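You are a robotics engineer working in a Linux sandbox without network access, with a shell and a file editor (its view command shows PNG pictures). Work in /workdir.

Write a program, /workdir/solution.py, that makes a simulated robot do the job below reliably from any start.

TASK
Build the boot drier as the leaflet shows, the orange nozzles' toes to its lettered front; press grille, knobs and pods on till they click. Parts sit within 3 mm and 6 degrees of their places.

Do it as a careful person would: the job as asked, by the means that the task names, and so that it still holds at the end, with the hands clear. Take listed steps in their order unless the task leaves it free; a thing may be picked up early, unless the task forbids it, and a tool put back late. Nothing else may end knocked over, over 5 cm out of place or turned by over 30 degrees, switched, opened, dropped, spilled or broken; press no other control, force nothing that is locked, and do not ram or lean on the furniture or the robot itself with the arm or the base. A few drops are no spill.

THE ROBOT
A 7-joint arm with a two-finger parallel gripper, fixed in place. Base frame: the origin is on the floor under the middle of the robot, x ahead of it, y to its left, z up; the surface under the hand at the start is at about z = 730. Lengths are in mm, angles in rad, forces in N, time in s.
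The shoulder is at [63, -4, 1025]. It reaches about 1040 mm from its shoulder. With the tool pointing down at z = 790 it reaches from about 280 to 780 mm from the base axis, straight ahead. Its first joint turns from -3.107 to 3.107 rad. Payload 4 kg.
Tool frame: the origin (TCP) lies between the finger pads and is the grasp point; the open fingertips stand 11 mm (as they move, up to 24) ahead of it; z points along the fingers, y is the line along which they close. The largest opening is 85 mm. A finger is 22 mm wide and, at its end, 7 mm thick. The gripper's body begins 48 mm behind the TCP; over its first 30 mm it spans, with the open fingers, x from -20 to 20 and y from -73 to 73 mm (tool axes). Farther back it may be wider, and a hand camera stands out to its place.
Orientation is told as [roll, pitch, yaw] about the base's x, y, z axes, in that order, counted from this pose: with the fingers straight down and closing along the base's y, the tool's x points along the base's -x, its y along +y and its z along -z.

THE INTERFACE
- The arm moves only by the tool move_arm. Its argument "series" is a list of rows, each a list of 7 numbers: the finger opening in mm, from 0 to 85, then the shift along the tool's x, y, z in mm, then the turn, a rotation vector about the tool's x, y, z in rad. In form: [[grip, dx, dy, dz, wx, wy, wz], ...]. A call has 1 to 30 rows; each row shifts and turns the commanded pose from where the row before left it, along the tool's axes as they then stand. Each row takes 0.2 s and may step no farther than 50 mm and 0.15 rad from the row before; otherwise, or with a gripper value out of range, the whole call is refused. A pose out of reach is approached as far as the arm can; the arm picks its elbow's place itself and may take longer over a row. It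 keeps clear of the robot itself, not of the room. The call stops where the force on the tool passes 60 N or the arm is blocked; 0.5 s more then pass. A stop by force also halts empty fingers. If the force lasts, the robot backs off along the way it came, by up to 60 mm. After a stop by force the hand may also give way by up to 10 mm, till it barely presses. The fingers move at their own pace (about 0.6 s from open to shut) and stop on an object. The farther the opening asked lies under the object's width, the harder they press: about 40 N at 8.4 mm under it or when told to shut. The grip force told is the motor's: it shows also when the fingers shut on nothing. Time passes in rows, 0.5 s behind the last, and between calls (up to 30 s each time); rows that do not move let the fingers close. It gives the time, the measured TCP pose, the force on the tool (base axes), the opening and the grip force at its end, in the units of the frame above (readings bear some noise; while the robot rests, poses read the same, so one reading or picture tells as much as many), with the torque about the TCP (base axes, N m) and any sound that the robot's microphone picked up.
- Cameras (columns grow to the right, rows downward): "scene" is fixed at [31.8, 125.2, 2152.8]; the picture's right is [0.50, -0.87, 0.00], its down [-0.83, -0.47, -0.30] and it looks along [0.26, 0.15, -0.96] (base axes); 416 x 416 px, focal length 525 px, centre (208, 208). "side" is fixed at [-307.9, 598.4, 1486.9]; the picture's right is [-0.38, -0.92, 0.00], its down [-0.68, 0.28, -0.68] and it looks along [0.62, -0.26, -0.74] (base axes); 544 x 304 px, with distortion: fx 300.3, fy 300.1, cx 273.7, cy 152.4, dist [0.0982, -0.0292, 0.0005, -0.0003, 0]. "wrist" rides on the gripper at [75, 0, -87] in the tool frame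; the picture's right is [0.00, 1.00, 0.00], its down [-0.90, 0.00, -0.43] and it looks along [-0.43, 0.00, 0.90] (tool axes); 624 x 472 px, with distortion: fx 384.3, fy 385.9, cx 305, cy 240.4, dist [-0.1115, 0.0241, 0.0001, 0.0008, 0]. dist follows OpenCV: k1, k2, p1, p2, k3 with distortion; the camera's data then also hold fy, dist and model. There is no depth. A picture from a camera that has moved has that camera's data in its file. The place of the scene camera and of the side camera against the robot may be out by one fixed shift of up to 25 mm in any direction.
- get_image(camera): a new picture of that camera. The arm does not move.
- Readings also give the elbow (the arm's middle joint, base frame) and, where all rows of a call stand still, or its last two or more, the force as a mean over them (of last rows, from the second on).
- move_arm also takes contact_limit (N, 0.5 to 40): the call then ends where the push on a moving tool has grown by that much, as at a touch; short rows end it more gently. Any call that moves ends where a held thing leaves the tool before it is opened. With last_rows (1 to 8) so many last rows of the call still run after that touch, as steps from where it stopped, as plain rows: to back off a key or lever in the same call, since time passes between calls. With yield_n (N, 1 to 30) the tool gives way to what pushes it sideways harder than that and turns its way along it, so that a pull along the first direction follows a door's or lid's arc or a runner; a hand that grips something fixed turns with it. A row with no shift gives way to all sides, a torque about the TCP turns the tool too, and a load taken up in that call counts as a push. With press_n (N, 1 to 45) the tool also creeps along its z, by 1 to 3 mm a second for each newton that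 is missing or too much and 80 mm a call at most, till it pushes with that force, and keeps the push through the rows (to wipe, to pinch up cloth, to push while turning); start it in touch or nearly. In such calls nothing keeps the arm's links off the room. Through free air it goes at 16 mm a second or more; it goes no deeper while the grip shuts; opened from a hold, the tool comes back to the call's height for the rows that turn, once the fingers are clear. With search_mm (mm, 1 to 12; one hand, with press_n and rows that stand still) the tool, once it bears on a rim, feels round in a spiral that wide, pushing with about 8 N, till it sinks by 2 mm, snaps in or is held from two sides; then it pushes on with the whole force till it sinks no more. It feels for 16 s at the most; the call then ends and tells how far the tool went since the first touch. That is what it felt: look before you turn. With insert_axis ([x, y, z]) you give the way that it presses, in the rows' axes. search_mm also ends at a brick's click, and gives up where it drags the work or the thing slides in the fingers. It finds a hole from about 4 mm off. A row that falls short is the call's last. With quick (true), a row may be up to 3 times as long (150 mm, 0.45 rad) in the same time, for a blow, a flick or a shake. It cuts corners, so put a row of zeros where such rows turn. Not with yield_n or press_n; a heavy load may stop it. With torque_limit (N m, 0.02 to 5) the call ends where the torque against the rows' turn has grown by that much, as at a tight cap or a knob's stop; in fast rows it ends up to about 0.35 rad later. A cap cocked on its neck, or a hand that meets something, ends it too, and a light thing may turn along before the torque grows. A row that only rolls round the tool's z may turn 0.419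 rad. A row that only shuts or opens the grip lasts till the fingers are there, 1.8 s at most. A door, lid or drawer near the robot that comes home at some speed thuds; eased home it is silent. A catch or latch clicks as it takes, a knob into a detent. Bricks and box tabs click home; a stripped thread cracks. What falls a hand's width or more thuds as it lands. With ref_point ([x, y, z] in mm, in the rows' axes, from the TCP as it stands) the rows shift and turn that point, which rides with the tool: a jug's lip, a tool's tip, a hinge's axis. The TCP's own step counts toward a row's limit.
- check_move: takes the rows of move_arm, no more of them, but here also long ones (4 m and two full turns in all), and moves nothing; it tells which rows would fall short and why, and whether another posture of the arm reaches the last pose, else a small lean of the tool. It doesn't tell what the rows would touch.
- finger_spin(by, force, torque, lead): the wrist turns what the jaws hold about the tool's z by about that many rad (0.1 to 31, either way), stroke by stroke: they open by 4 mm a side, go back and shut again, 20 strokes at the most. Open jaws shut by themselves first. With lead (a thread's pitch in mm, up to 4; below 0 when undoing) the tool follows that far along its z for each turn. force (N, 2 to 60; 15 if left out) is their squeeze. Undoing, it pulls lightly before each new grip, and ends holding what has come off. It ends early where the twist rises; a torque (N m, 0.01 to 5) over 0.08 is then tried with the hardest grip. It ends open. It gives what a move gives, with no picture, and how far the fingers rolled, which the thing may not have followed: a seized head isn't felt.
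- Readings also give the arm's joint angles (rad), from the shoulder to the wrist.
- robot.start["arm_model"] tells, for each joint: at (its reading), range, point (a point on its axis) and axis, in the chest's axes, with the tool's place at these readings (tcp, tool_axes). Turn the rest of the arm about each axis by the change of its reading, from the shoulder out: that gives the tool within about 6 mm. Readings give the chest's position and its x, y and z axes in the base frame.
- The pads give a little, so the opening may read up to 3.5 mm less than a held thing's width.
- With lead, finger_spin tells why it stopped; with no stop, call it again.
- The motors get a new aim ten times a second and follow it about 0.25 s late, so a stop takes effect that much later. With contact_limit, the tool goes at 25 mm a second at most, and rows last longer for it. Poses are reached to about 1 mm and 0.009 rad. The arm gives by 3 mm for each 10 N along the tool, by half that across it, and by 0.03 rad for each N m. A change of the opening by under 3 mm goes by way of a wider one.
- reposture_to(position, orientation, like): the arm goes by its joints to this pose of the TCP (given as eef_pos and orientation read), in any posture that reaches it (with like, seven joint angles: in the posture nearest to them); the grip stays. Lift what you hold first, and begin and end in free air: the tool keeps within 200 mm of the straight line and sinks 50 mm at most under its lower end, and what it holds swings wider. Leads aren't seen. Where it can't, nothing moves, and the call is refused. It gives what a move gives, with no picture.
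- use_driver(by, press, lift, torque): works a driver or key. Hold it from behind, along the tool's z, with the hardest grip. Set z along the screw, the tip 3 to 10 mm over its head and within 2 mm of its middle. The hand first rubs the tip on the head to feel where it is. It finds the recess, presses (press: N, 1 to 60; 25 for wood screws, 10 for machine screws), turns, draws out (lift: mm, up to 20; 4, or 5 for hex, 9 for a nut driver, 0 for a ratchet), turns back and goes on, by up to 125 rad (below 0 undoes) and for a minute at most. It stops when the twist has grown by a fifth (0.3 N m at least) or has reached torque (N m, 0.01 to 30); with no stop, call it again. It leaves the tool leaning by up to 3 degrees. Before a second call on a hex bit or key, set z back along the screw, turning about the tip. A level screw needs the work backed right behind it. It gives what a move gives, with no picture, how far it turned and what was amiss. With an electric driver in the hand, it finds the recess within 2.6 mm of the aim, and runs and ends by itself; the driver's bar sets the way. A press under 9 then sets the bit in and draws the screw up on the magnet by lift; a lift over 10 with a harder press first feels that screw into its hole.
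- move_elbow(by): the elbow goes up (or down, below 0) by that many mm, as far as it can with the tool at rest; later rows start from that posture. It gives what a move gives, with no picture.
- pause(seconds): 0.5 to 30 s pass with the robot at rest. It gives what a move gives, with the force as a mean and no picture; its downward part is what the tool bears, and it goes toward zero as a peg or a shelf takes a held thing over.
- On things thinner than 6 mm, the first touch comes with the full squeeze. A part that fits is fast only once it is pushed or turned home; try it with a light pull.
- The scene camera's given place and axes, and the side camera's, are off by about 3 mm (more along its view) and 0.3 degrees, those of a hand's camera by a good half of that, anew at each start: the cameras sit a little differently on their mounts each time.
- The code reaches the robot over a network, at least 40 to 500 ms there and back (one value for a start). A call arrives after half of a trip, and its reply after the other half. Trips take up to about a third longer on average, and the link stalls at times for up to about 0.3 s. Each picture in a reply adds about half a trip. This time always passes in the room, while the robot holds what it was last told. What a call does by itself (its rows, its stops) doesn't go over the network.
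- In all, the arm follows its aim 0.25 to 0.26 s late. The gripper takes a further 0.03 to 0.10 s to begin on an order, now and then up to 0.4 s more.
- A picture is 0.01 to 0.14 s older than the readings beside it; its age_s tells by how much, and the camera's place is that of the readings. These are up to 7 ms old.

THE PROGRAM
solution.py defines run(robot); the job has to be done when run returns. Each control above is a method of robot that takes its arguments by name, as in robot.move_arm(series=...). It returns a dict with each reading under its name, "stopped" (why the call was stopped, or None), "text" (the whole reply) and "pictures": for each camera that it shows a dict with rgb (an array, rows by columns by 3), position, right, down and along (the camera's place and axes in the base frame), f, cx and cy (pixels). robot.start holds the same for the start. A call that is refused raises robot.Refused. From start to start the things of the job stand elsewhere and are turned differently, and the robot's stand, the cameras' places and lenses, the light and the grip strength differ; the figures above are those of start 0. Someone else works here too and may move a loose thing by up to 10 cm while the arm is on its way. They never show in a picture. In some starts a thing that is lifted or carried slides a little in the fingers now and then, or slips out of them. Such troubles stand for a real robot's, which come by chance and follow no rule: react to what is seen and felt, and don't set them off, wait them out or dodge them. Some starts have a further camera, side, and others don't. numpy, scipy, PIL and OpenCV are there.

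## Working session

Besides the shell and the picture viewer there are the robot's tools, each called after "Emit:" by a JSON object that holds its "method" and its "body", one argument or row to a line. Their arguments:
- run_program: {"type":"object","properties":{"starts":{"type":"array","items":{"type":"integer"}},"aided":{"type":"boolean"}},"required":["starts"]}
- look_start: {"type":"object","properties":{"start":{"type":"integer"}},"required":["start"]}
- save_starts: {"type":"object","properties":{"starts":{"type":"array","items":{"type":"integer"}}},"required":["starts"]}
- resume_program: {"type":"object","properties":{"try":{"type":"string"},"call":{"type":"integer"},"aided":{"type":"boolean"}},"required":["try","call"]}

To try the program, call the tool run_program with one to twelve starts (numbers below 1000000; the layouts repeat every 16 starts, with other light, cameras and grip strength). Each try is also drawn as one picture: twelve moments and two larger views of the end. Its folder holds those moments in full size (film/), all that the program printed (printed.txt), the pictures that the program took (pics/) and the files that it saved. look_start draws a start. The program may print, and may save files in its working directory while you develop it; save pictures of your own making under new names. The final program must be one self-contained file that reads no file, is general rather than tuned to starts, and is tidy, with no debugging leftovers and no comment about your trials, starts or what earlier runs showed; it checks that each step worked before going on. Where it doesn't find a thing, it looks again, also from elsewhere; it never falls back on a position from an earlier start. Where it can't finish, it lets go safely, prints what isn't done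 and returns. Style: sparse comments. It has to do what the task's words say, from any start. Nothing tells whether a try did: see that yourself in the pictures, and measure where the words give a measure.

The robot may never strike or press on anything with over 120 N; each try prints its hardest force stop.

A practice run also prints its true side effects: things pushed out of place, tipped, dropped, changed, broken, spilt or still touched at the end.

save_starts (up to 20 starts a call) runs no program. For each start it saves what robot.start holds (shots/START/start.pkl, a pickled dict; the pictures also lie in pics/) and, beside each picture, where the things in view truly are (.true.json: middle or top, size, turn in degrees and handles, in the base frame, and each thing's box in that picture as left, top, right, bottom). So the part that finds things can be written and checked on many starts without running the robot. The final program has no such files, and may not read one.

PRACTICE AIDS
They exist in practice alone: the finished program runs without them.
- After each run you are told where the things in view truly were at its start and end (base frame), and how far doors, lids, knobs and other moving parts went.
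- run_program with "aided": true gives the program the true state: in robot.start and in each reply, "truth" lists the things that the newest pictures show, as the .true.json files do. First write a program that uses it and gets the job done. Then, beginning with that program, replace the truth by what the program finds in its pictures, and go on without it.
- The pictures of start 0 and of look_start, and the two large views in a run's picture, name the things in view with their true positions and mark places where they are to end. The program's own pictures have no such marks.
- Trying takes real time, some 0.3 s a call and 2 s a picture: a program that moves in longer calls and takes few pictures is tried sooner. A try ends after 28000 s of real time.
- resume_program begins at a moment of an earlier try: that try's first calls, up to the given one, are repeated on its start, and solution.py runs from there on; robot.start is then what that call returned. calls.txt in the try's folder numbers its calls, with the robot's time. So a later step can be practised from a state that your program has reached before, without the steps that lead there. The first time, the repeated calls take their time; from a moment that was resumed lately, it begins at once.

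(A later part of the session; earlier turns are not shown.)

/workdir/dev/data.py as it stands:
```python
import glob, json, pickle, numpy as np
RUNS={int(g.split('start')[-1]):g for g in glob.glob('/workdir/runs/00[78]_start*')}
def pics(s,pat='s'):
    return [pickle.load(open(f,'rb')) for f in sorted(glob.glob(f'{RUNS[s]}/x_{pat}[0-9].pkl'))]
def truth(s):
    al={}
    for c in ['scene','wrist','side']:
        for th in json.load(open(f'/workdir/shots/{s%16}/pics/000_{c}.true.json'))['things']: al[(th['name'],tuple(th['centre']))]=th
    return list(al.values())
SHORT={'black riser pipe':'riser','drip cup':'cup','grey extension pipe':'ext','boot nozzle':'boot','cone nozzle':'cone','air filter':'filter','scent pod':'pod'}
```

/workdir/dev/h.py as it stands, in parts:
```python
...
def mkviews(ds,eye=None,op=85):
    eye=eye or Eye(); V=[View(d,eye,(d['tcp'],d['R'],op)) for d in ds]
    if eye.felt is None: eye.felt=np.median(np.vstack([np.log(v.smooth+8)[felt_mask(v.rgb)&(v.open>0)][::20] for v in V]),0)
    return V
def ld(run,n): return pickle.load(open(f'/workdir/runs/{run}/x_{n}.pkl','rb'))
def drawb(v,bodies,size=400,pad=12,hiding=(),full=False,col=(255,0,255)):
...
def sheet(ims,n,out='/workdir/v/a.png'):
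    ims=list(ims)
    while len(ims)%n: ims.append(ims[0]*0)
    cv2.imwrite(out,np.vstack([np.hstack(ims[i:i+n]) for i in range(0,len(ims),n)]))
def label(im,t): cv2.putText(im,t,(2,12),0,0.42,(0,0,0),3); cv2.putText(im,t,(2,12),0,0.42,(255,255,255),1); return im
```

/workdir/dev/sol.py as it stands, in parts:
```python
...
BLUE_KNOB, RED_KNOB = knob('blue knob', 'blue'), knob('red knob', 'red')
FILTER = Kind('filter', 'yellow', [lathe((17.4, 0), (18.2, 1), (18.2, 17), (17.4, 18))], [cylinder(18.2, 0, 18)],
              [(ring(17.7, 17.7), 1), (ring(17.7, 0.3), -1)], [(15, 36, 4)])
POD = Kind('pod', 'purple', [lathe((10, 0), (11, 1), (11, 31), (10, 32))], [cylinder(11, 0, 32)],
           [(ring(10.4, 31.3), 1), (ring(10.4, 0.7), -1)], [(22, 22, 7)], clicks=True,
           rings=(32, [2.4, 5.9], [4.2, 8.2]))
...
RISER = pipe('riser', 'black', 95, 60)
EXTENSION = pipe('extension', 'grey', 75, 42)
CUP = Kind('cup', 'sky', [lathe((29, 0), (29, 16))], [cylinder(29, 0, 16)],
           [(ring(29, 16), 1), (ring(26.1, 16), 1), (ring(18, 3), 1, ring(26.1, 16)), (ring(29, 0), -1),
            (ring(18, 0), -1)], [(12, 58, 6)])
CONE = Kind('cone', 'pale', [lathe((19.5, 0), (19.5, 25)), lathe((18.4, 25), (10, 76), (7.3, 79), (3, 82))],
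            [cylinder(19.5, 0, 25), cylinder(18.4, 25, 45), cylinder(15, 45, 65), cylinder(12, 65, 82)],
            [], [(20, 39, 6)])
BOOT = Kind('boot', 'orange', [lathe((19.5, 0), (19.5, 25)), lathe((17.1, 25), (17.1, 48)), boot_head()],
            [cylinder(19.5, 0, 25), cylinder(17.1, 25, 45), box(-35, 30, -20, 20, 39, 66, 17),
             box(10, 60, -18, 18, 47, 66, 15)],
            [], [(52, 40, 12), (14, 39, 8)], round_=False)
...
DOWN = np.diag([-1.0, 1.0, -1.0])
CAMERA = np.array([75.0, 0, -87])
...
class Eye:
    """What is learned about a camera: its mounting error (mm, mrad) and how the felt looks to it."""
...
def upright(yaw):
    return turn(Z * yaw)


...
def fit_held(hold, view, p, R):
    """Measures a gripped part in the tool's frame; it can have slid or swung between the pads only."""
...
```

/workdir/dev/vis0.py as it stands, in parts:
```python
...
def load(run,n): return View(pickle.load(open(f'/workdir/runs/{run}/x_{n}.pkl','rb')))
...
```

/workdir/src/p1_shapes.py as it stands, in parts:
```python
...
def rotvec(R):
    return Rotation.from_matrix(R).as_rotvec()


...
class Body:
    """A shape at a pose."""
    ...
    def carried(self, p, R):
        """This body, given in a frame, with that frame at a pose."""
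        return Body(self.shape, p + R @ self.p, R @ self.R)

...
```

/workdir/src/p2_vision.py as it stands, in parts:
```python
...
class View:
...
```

View /workdir/start0/pics/000_scene.png

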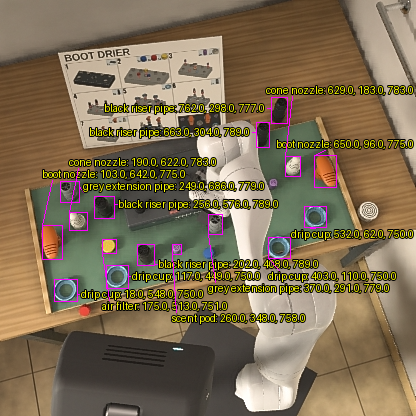

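```bash
cd /workdir/dev && cat > t15.py <<'E'
from h import *
run='006_start0'
# name, kind, opening, hg
L=[('blue',BLUE_KNOB,27.8,28,4),('filter',FILTER,34.6,36.5,11),('pod',POD,21.4,22,15),('riser',RISER,34.4,35,48),('cup',CUP,58,58,4),('ext',EXTENSION,34.9,35,30),('boot',BOOT,39.3,40,40),('riser2',RISER,35,35,48),('cone',CONE,38.9,39,12)]
eye=Eye()
A=mkviews([ld(run,n[0]+'_above') for n in L],eye)
ims=[]
for n,k,op,dia,hg in L:
    sh=ld(run,n+'_shut'); tz=sh['tcp'][2]-742
    R0=np.eye(3) if k.round else upright(0)
    hold=Body(k,[0,0,tz],DOWN.T)
    if not k.round: hold=Body(k,[0,0,tz],DOWN.T@upright(np.pi))
    for w in ('shut','held','over'):
        d=ld(run,f'{n}_{w}'); v=View(d,eye,(d['tcp'],d['R'],op)); t0=time.time()
        hs=[hold] if k.round else [hold,Body(k,[0,0,tz],DOWN.T)]
        h=max((fit_held(x,v,d['tcp'],d['R']) for x in hs),key=lambda b:b.score)
        print(n,w,h.p-[0,0,tz],'axis',np.degrees(h.R[:2,2]),'spin %.1f'%np.degrees(np.arctan2(h.R[1,0],h.R[0,0])),'sc %.2f'%h.score,'%.1fs'%(time.time()-t0))
        if w!='shut': ims.append(label(drawb(v,[h.carried(d['tcp'],d['R'])],260,25),n+w))
sheet(ims,6)
E
python t15.py
```

```text
blue shut [-0.5   0.1   2.08] axis [-2.38 -0.01] spin -180.0 sc 0.85 0.0s
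blue held [-0.37  0.34  2.09] axis [-2.46 -0.03] spin -180.0 sc 0.84 0.0s
blue over [0.08 0.28 1.91] axis [-2.45 -0.02] spin -180.0 sc 0.80 0.0s
filter shut [-0.27  0.23  4.02] axis [-2.35 -0.04] spin -180.0 sc 0.80 0.0s
filter held [0.09 0.28 3.74] axis [-2.95 -0.06] spin -180.0 sc 0.87 0.0s
filter over [0.14 0.15 3.53] axis [-3.1  -0.03] spin -180.0 sc 0.85 0.0s
pod shut [-0.88  0.68  3.37] axis [ 2.03 -0.16] spin 179.9 sc 0.83 0.0s
pod held [-0.99  0.78  3.4 ] axis [ 2.02 -0.18] spin 180.0 sc 0.80 0.0s
pod over [1.95 0.49 3.45] axis [-5.34 -0.17] spin -179.8 sc 0.79 0.0s
riser shut [-0.29  0.01  1.15] axis [0.4  0.16] spin -180.0 sc 0.72 0.1s
riser held [-0.33  0.32  0.91] axis [0.55 0.1 ] spin -180.0 sc 0.77 0.1s
riser over [-0.93  0.22  2.61] axis [-0.19  0.16] spin -180.0 sc 0.72 0.1s
cup shut [0.44 0.03 3.17] axis [ 0.6  -0.14] spin -179.9 sc 0.74 0.1s
cup held [ 1.9   0.52 -0.14] axis [-4.69 -0.03] spin -180.0 sc 0.58 0.1s
cup over [-0.08  0.44  3.64] axis [ 0.69 -0.06] spin -180.0 sc 0.76 0.1s
ext shut [-1.64 -0.15  4.39] axis [-0.54  0.04] spin -180.0 sc 0.91 0.1s
ext held [-2.03  0.4   4.82] axis [-0.7  -0.05] spin 180.0 sc 0.87 0.1s
ext over [-1.48  0.23  4.59] axis [-0.7  -0.05] spin 180.0 sc 0.86 0.1s
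boot shut [ 0.65 -1.1   2.62] axis [-0.    0.06] spin -180.0 sc 0.76 0.1s
boot held [ 1.29 -1.35  1.99] axis [-0.71  0.07] spin -179.7 sc 0.72 0.1s
boot over [-1.83 -1.13  5.83] axis [1.64 0.16] spin -179.7 sc 0.79 0.1s
riser2 shut [ 0.44 -0.31  4.32] axis [-0.6  -0.77] spin -179.4 sc 0.79 0.1s
riser2 held [ 0.47 -1.49  5.35] axis [-0.52  0.62] spin -179.6 sc 0.80 0.1s
riser2 over [-0.58 -1.05  5.66] axis [0.98 0.21] spin -179.8 sc 0.81 0.1s
cone shut [-2.34  0.23  4.33] axis [-0.64 -0.33] spin -180.0 sc 0.81 0.1s
cone held [-2.17  0.09  4.22] axis [-0.37 -0.42] spin -179.9 sc 0.85 0.1s
cone over [-1.43  0.74  4.67] axis [-0.98 -0.25] spin -180.0 sc 0.87 0.1s
```

View /workdir/v/a.png

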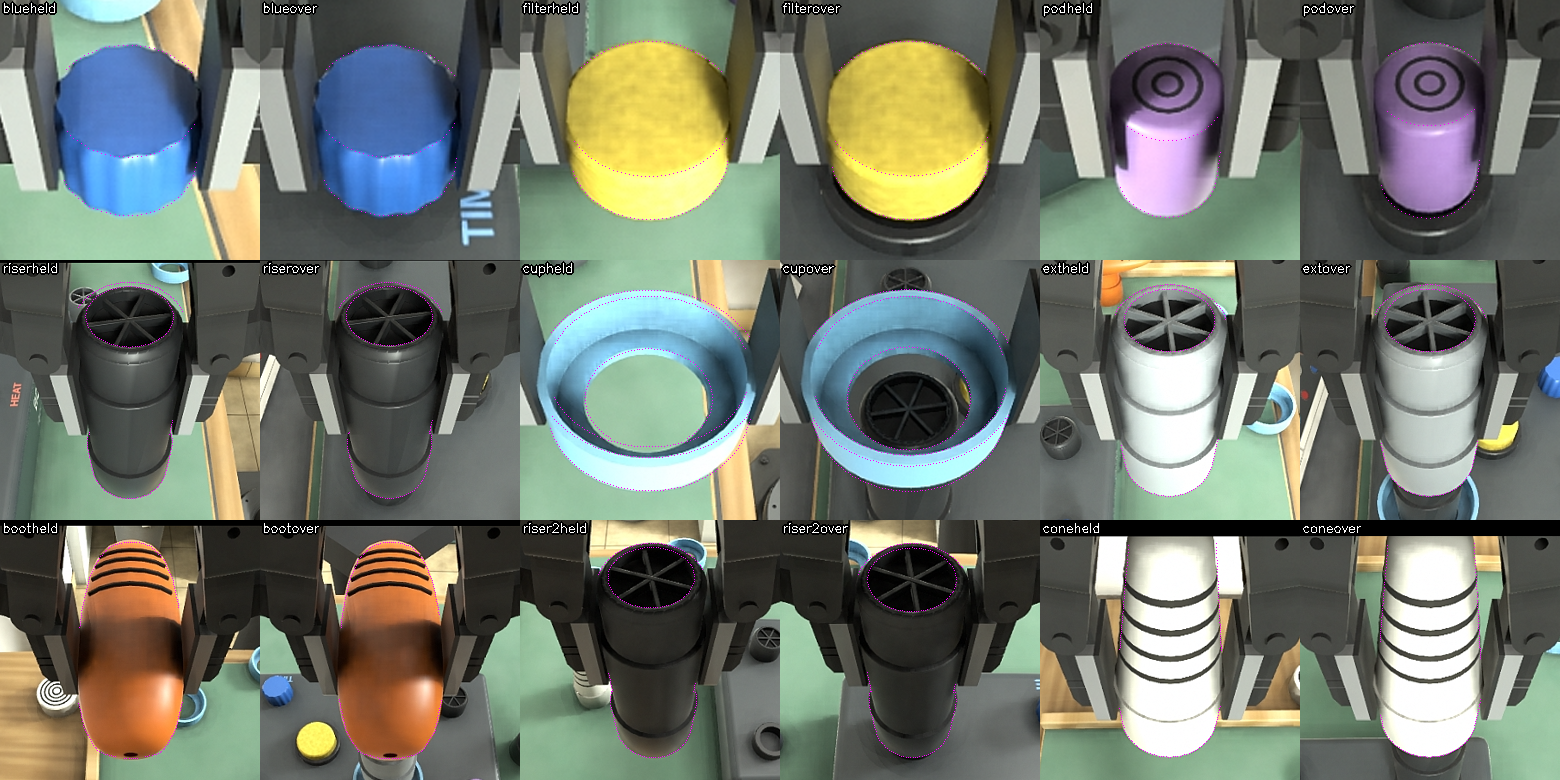

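```bash
cd /workdir && ls runs/006_start0/pics | head -8; cat runs/006_start0/pics/$(ls runs/006_start0/pics | grep json | sed -n 5p); echo; sed -n 1,12p runs/006_start0/calls.txt | cut -c1-200; df -h /workdir | tail -1; cd dev; python - <<'E'
from h import *
for s in range(16,32):
    d=pics(s)[0]; print(s,((np.array(d['position'])-d['tcp'])@d['R']), np.array(d['along'])@d['R'], d['f'], d['rgb'].shape, sorted({t['centre'][2] for t in truth(s) if 'cup' in t['name']}))
st=pickle.load(open('../shots/3/start.pkl','rb')); print(st.keys()); print(st['pictures'].keys())
print(json.load(open('/workdir/shots/0/pics/000_wrist.true.json'))['things'][0])
E
```

```text
000_scene.json
000_scene.png
000_side.json
000_side.png
000_wrist.json
000_wrist.png
002_wrist.json
002_wrist.png
{"position": [252.2, 333.7, 856.2], "right": [0.8432, 0.5376, -0.0023], "down": [0.4847, -0.7584, 0.4359], "along": [0.2325, -0.3686, -0.9], "f": 384.3, "cx": 305.0, "cy": 240.4, "fy": 385.9, "dist": [-0.1115, 0.0241, 0.0001, 0.0008, 0], "model": "radial", "age_s": 0.119}
1 2.3 s move_arm
2 2.6 s get_image
3 4.2 s move_arm
4 5.3 s move_arm
5 6.4 s move_arm
6 7.4 s move_arm
7 8.8 s move_arm
8 9.1 s get_image
9 10.7 s move_arm
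10 11.0 s get_image
11 12.9 s move_arm
12 14.1 s move_arm
/dev/vda        252G  1.9G   80G   3% /
16 [ 74.81  -1.1  -86.47] [-0.43  0.    0.9 ] 384.3 (472, 624, 3) [750.0]
17 [ 75.61  -0.25 -86.75] [-0.43  0.    0.9 ] 384.3 (472, 624, 3) [738.0, 750.0]
18 [ 75.06  -1.13 -86.47] [-0.43 -0.    0.9 ] 384.3 (472, 624, 3) [738.0, 750.0]
19 [ 74.47  -1.28 -86.35] [-0.43 -0.    0.9 ] 384.3 (472, 624, 3) [750.0]
20 [ 75.87  -1.23 -85.85] [-0.43  0.    0.9 ] 384.3 (472, 624, 3) [750.0]
21 [ 73.8    0.6  -86.46] [-0.43  0.    0.9 ] 384.3 (472, 624, 3) [738.0, 750.0]
22 [ 76.72   0.83 -86.38] [-0.43 -0.    0.9 ] 384.3 (472, 624, 3) [750.0]
23 [ 73.66   0.52 -86.36] [-0.43 -0.    0.9 ] 384.3 (472, 624, 3) [750.0]
24 [ 75.78   0.99 -86.26] [-0.43  0.    0.9 ] 384.3 (472, 624, 3) [750.0]
25 [ 75.81  -1.12 -86.11] [-0.43 -0.    0.9 ] 384.3 (472, 624, 3) [738.0, 750.0]
26 [ 74.79  -1.39 -86.61] [-0.43  0.    0.9 ] 384.3 (472, 624, 3) [738.0, 750.0]
27 [ 76.18  -0.08 -86.49] [-0.43 -0.    0.9 ] 384.3 (472, 624, 3) [750.0]
28 [ 75.75   0.63 -86.12] [-0.43  0.    0.9 ] 384.3 (472, 624, 3) [750.0]
29 [ 74.4   -0.29 -86.35] [-0.43  0.    0.9 ] 384.3 (472, 624, 3) [750.0]
30 [ 76.4   -0.25 -86.56] [-0.43  0.    0.9 ] 384.3 (472, 624, 3) [738.0, 750.0]
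31 [ 76.04   0.32 -86.29] [-0.43  0.    0.9 ] 384.3 (472, 624, 3) [750.0]
dict_keys(['stopped', 'text', 't', 'eef_pos', 'orientation', 'ft_force', 'moment', 'opening', 'finger_force', 'joint angles', 'elbow', 'chest position', 'chest axes', 'pictures', 'arm_model'])
dict_keys(['scene', 'wrist', 'side'])
{'name': 'black riser pipe', 'centre': [256.0, 576.0, 789.0], 'size': [39.0, 39.0, 95.0], 'yaw': 63.0, 'tilt': 0, 'foot_top_z': [742.0, 837.0]}
```

```bash
cd /workdir/dev; python - <<'E'
from h import *
for s in (22,26):
  for d in pics(s)+pics(s,'b'): print(s,((np.array(d['position'])-d['tcp'])@d['R']), (np.array(d['along'])@d['R']*1000), d['age_s'])
for s in range(0,16,3):
  st=pickle.load(open(f'../shots/{s}/start.pkl','rb')); d=st['pictures']['wrist']; print((np.array(d['position'])-st['eef_pos'])@DOWN, d['f'])
print(st['text'][:1500])
E
```

```text
22 [ 76.72   0.83 -86.38] [-430.73   -0.74  902.49] 0.026
22 [ 75.4    0.77 -85.83] [-432.91   -0.53  901.39] 0.055
22 [ 74.88   0.68 -86.28] [-432.15    0.73  901.75] 0.048
22 [ 74.28   1.22 -86.19] [-431.76   -1.06  902.  ] 0.024
22 [ 75.02   1.53 -85.93] [-432.15   -2.74  901.82] 0.034
22 [ 75.68  -0.95 -86.22] [-431.81    0.04  901.96] 0.049
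22 [ 74.57  -1.   -86.5 ] [-433.95   -0.38  900.91] 0.042
22 [ 73.37  -1.15 -86.71] [-432.76    0.99  901.46] 0.028
22 [ 73.76  -1.06 -86.25] [-432.84   -0.11  901.45] 0.034
22 [ 73.41  -0.65 -86.2 ] [-432.82    1.44  901.49] 0.04
22 [ 74.45  -1.13 -86.55] [-430.89   -0.25  902.46] 0.045
22 [ 73.78   0.61 -86.52] [-430.07    1.83  902.73] 0.047
22 [ 75.61   1.18 -86.41] [-429.21   -0.44  903.11] 0.029
26 [ 74.79  -1.39 -86.61] [-430.98    0.18  902.32] 0.026
26 [ 75.19  -1.31 -85.97] [-433.23   -0.41  901.29] 0.027
26 [ 75.65  -1.26 -86.05] [-431.05   -1.77  902.34] 0.024
26 [ 76.29  -0.64 -85.99] [-430.93   -1.74  902.43] 0.021
26 [ 76.12   0.05 -86.41] [-432.02   -1.66  901.89] 0.033
26 [ 73.59   0.34 -86.78] [-430.62    0.47  902.54] 0.043
26 [ 73.77   0.67 -86.53] [-431.53    1.79  902.03] 0.051
26 [ 73.9    0.67 -86.35] [-429.92    0.41  902.87] 0.035
26 [ 74.04   1.74 -86.46] [-432.38    0.91  901.65] 0.023
26 [ 74.92   1.19 -86.32] [-428.98   -0.35  903.38] 0.049
26 [ 73.8    0.82 -86.7 ] [-429.57    0.65  903.1 ] 0.023
26 [ 75.82   0.92 -86.45] [-428.37   -1.04  903.56] 0.038
26 [ 75.59  -1.02 -86.32] [-429.08   -1.5   903.3 ] 0.042
[ 75.5   1.  -86.6] 384.3
[ 75.4  -1.  -86.6] 384.3
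[ 74.9  -1.3 -86.2] 384.3
[ 75.    0.9 -86.8] 384.3
[ 76.1  -0.4 -86.5] 384.3
[ 74.9  -0.9 -86.7] 384.3
t: 0.0
eef_pos: [243.6, 389.9, 1007.4]
orientation: [0.0, 0.0, 0.0]
ft_force: [0.1, -0.2, 0.2]
moment: [-0.02, 0.01, -0.01]
opening: 85.2
finger_force: 0.1
joint angles: [1.077, 0.33, -0.068, 1.587, 0.023, 1.225, 1.993]
elbow: [129.8, 114.9, 1423.1]
chest position: [0.1, 0.1, 1024.8]
chest axes: [[1.0, 0.0004, 0.0], [-0.0004, 1.0, 0.0], [0.0, 0.0, 1.0]]
```

```bash
cd /workdir/dev; python - <<'E'
from h import *
fs=sorted(glob.glob('/workdir/runs/006_start0/x_*_shut.pkl')+glob.glob('/workdir/runs/006_start0/x_*_in.pkl')+glob.glob('/workdir/runs/006_start0/x_*_over.pkl'))
for f in fs:
    d=pickle.load(open(f,'rb')); A=np.array([d['right'],d['down'],d['along']]).T
    C=d['R'].T@A
    print(f.split('x_')[1][:12].ljust(12),'tool',((np.array(d['position'])-d['tcp'])@d['R']),'world',np.array(d['position'])-d['tcp']-d['R']@CAMERA,'yaw %4.0f'%np.degrees(rotvec(d['R']@DOWN)[2]), (C[:,2]*1000).round(1), (C[:,0]*1000).round(1))
E
```

```text
blue_in.pkl  tool [ 76.11   0.8  -86.73] world [-0.21  1.35 -0.27] yaw  -45 [-430.9   -2.2  902.4] [  -0.5 1000.     2.2]
blue_over.pk tool [ 76.26   0.88 -86.63] world [-0.26  1.51 -0.37] yaw  -45 [-429.4   -2.3  903.1] [  -0.9 1000.     2.1]
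blue_shut.pk tool [ 75.83   0.48 -86.63] world [-0.04  0.96 -0.37] yaw  -57 [-429.5   -2.2  903. ] [  -0.2 1000.     2.3]
boot_in.pkl  tool [ 75.85  -0.71 -86.67] world [ 0.1   1.1  -0.32] yaw -135 [-431.3   -0.8  902.2] [  -0.9 1000.     0.4]
boot_over.pk tool [ 75.88  -0.51 -86.72] world [ 0.26  0.99 -0.27] yaw -135 [-432.7   -1.   901.5] [   0.2 1000.     1.3]
boot_shut.pk tool [ 75.48  -0.94 -86.86] world [-0.32  1.01 -0.15] yaw -135 [-431.     0.3  902.4] [   0.9 1000.     0.2]
cone_in.pkl  tool [ 75.48   0.77 -86.6 ] world [ 0.22  0.88 -0.4 ] yaw  -46 [-428.9   -0.4  903.4] [   0.4 1000.     0.7]
cone_over.pk tool [ 76.69   1.2  -86.71] world [-0.31  2.04 -0.3 ] yaw  -46 [-429.4   -1.7  903.1] [   0.  1000.     1.9]
cone_shut.pk tool [ 75.93   0.46 -86.75] world [-0.32  0.98 -0.25] yaw  -46 [-430.    -0.9  902.8] [   0.5 1000.     1.2]
cup_in.pkl   tool [ 76.17   0.38 -86.9 ] world [-0.54  1.1  -0.1 ] yaw  -46 [-430.1   -1.7  902.8] [   1.6 1000.     2.6]
cup_over.pkl tool [ 75.53   0.9  -86.1 ] world [ 0.27  1.01 -0.9 ] yaw  -46 [-430.    -2.7  902.8] [  -0.6 1000.1    2.7]
cup_shut.pkl tool [ 75.93   0.34 -86.65] world [-0.4   0.9  -0.35] yaw  -46 [-429.1   -1.5  903.3] [  -0.  1000.     1.6]
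ext_in.pkl   tool [ 75.71   0.6  -86.65] world [-0.06  0.93 -0.35] yaw  -46 [-429.3   -1.4  903.3] [  -0.6 1000.     1.2]
ext_over.pkl tool [ 76.24   0.53 -86.5 ] world [-0.49  1.26 -0.5 ] yaw  -46 [-430.5   -1.1  902.5] [  -0.3 1000.     1.1]
ext_shut.pkl tool [ 76.15   0.28 -86.58] world [-0.6   1.02 -0.42] yaw  -46 [-430.5   -1.7  902.5] [   1.2 1000.     2.6]
filter_in.pk tool [ 75.72   0.35 -86.47] world [-0.25  0.76 -0.52] yaw  -46 [-429.6   -0.1  903.1] [   1.1 1000.     0.6]
filter_over. tool [ 75.93   0.44 -86.67] world [-0.33  0.98 -0.32] yaw  -46 [-430.5   -0.6  902.5] [   0.1 1000.     0.7]
filter_shut. tool [ 75.94   0.66 -86.75] world [-0.17  1.13 -0.25] yaw  -46 [-430.2   -1.8  902.8] [   0.9 1000.     2.4]
grille_in.pk tool [ 75.71  -0.76 -86.37] world [-0.05  1.04 -0.62] yaw -135 [-432.5    0.8  901.6] [   0.6 1000.    -0.8]
grille_over. tool [ 75.69  -0.93 -86.32] world [-0.18  1.15 -0.67] yaw -135 [-431.7    0.5  902. ] [   0.5 1000.    -0.2]
grille_shut. tool [ 75.75  -1.47 -86.32] world [-0.53  1.57 -0.67] yaw -134 [-432.     3.6  901.8] [   1.1 1000.    -3.5]
pod_in.pkl   tool [ 75.57   0.65 -86.75] world [ 0.07  0.86 -0.25] yaw  -46 [-429.3   -2.1  903.2] [   0.1 1000.     2.2]
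pod_over.pkl tool [ 75.96   0.66 -86.9 ] world [-0.19  1.15 -0.1 ] yaw  -46 [-429.8   -0.7  902.9] [  -0.3 1000.     0.7]
pod_shut.pkl tool [ 74.91   1.05 -86.58] world [-0.22  1.02 -0.42] yaw   17 [-428.5   -1.   903.5] [  -0.3 1000.     0.8]
riser2_in.pk tool [ 75.69  -0.76 -86.83] world [-0.05  1.03 -0.17] yaw -135 [-431.4    0.2  902.2] [  -0.1 1000.    -0.2]
riser2_over. tool [ 75.76  -0.62 -86.33] world [ 0.09  0.97 -0.67] yaw -135 [-432.9   -2.   901.4] [  -1.3 1000.     1.6]
riser2_shut. tool [ 75.56  -0.76 -86.76] world [-0.15  0.93 -0.25] yaw -135 [-431.4   -1.1  902.2] [   0.9 1000.     1.6]
riser_in.pkl tool [ 75.98   0.58 -86.5 ] world [-0.26  1.1  -0.5 ] yaw  -46 [-429.    -1.3  903.3] [   1.7 1000.     2.3]
riser_over.p tool [ 75.77   0.6  -86.61] world [-0.1   0.97 -0.4 ] yaw  -46 [-429.3   -1.   903.1] [   0.5 1000.     1.4]
riser_shut.p tool [ 75.9    0.52 -86.4 ] world [-0.25  1.   -0.6 ] yaw  -46 [-429.1   -2.1  903.3] [   0.1 1000.     2.2]
```

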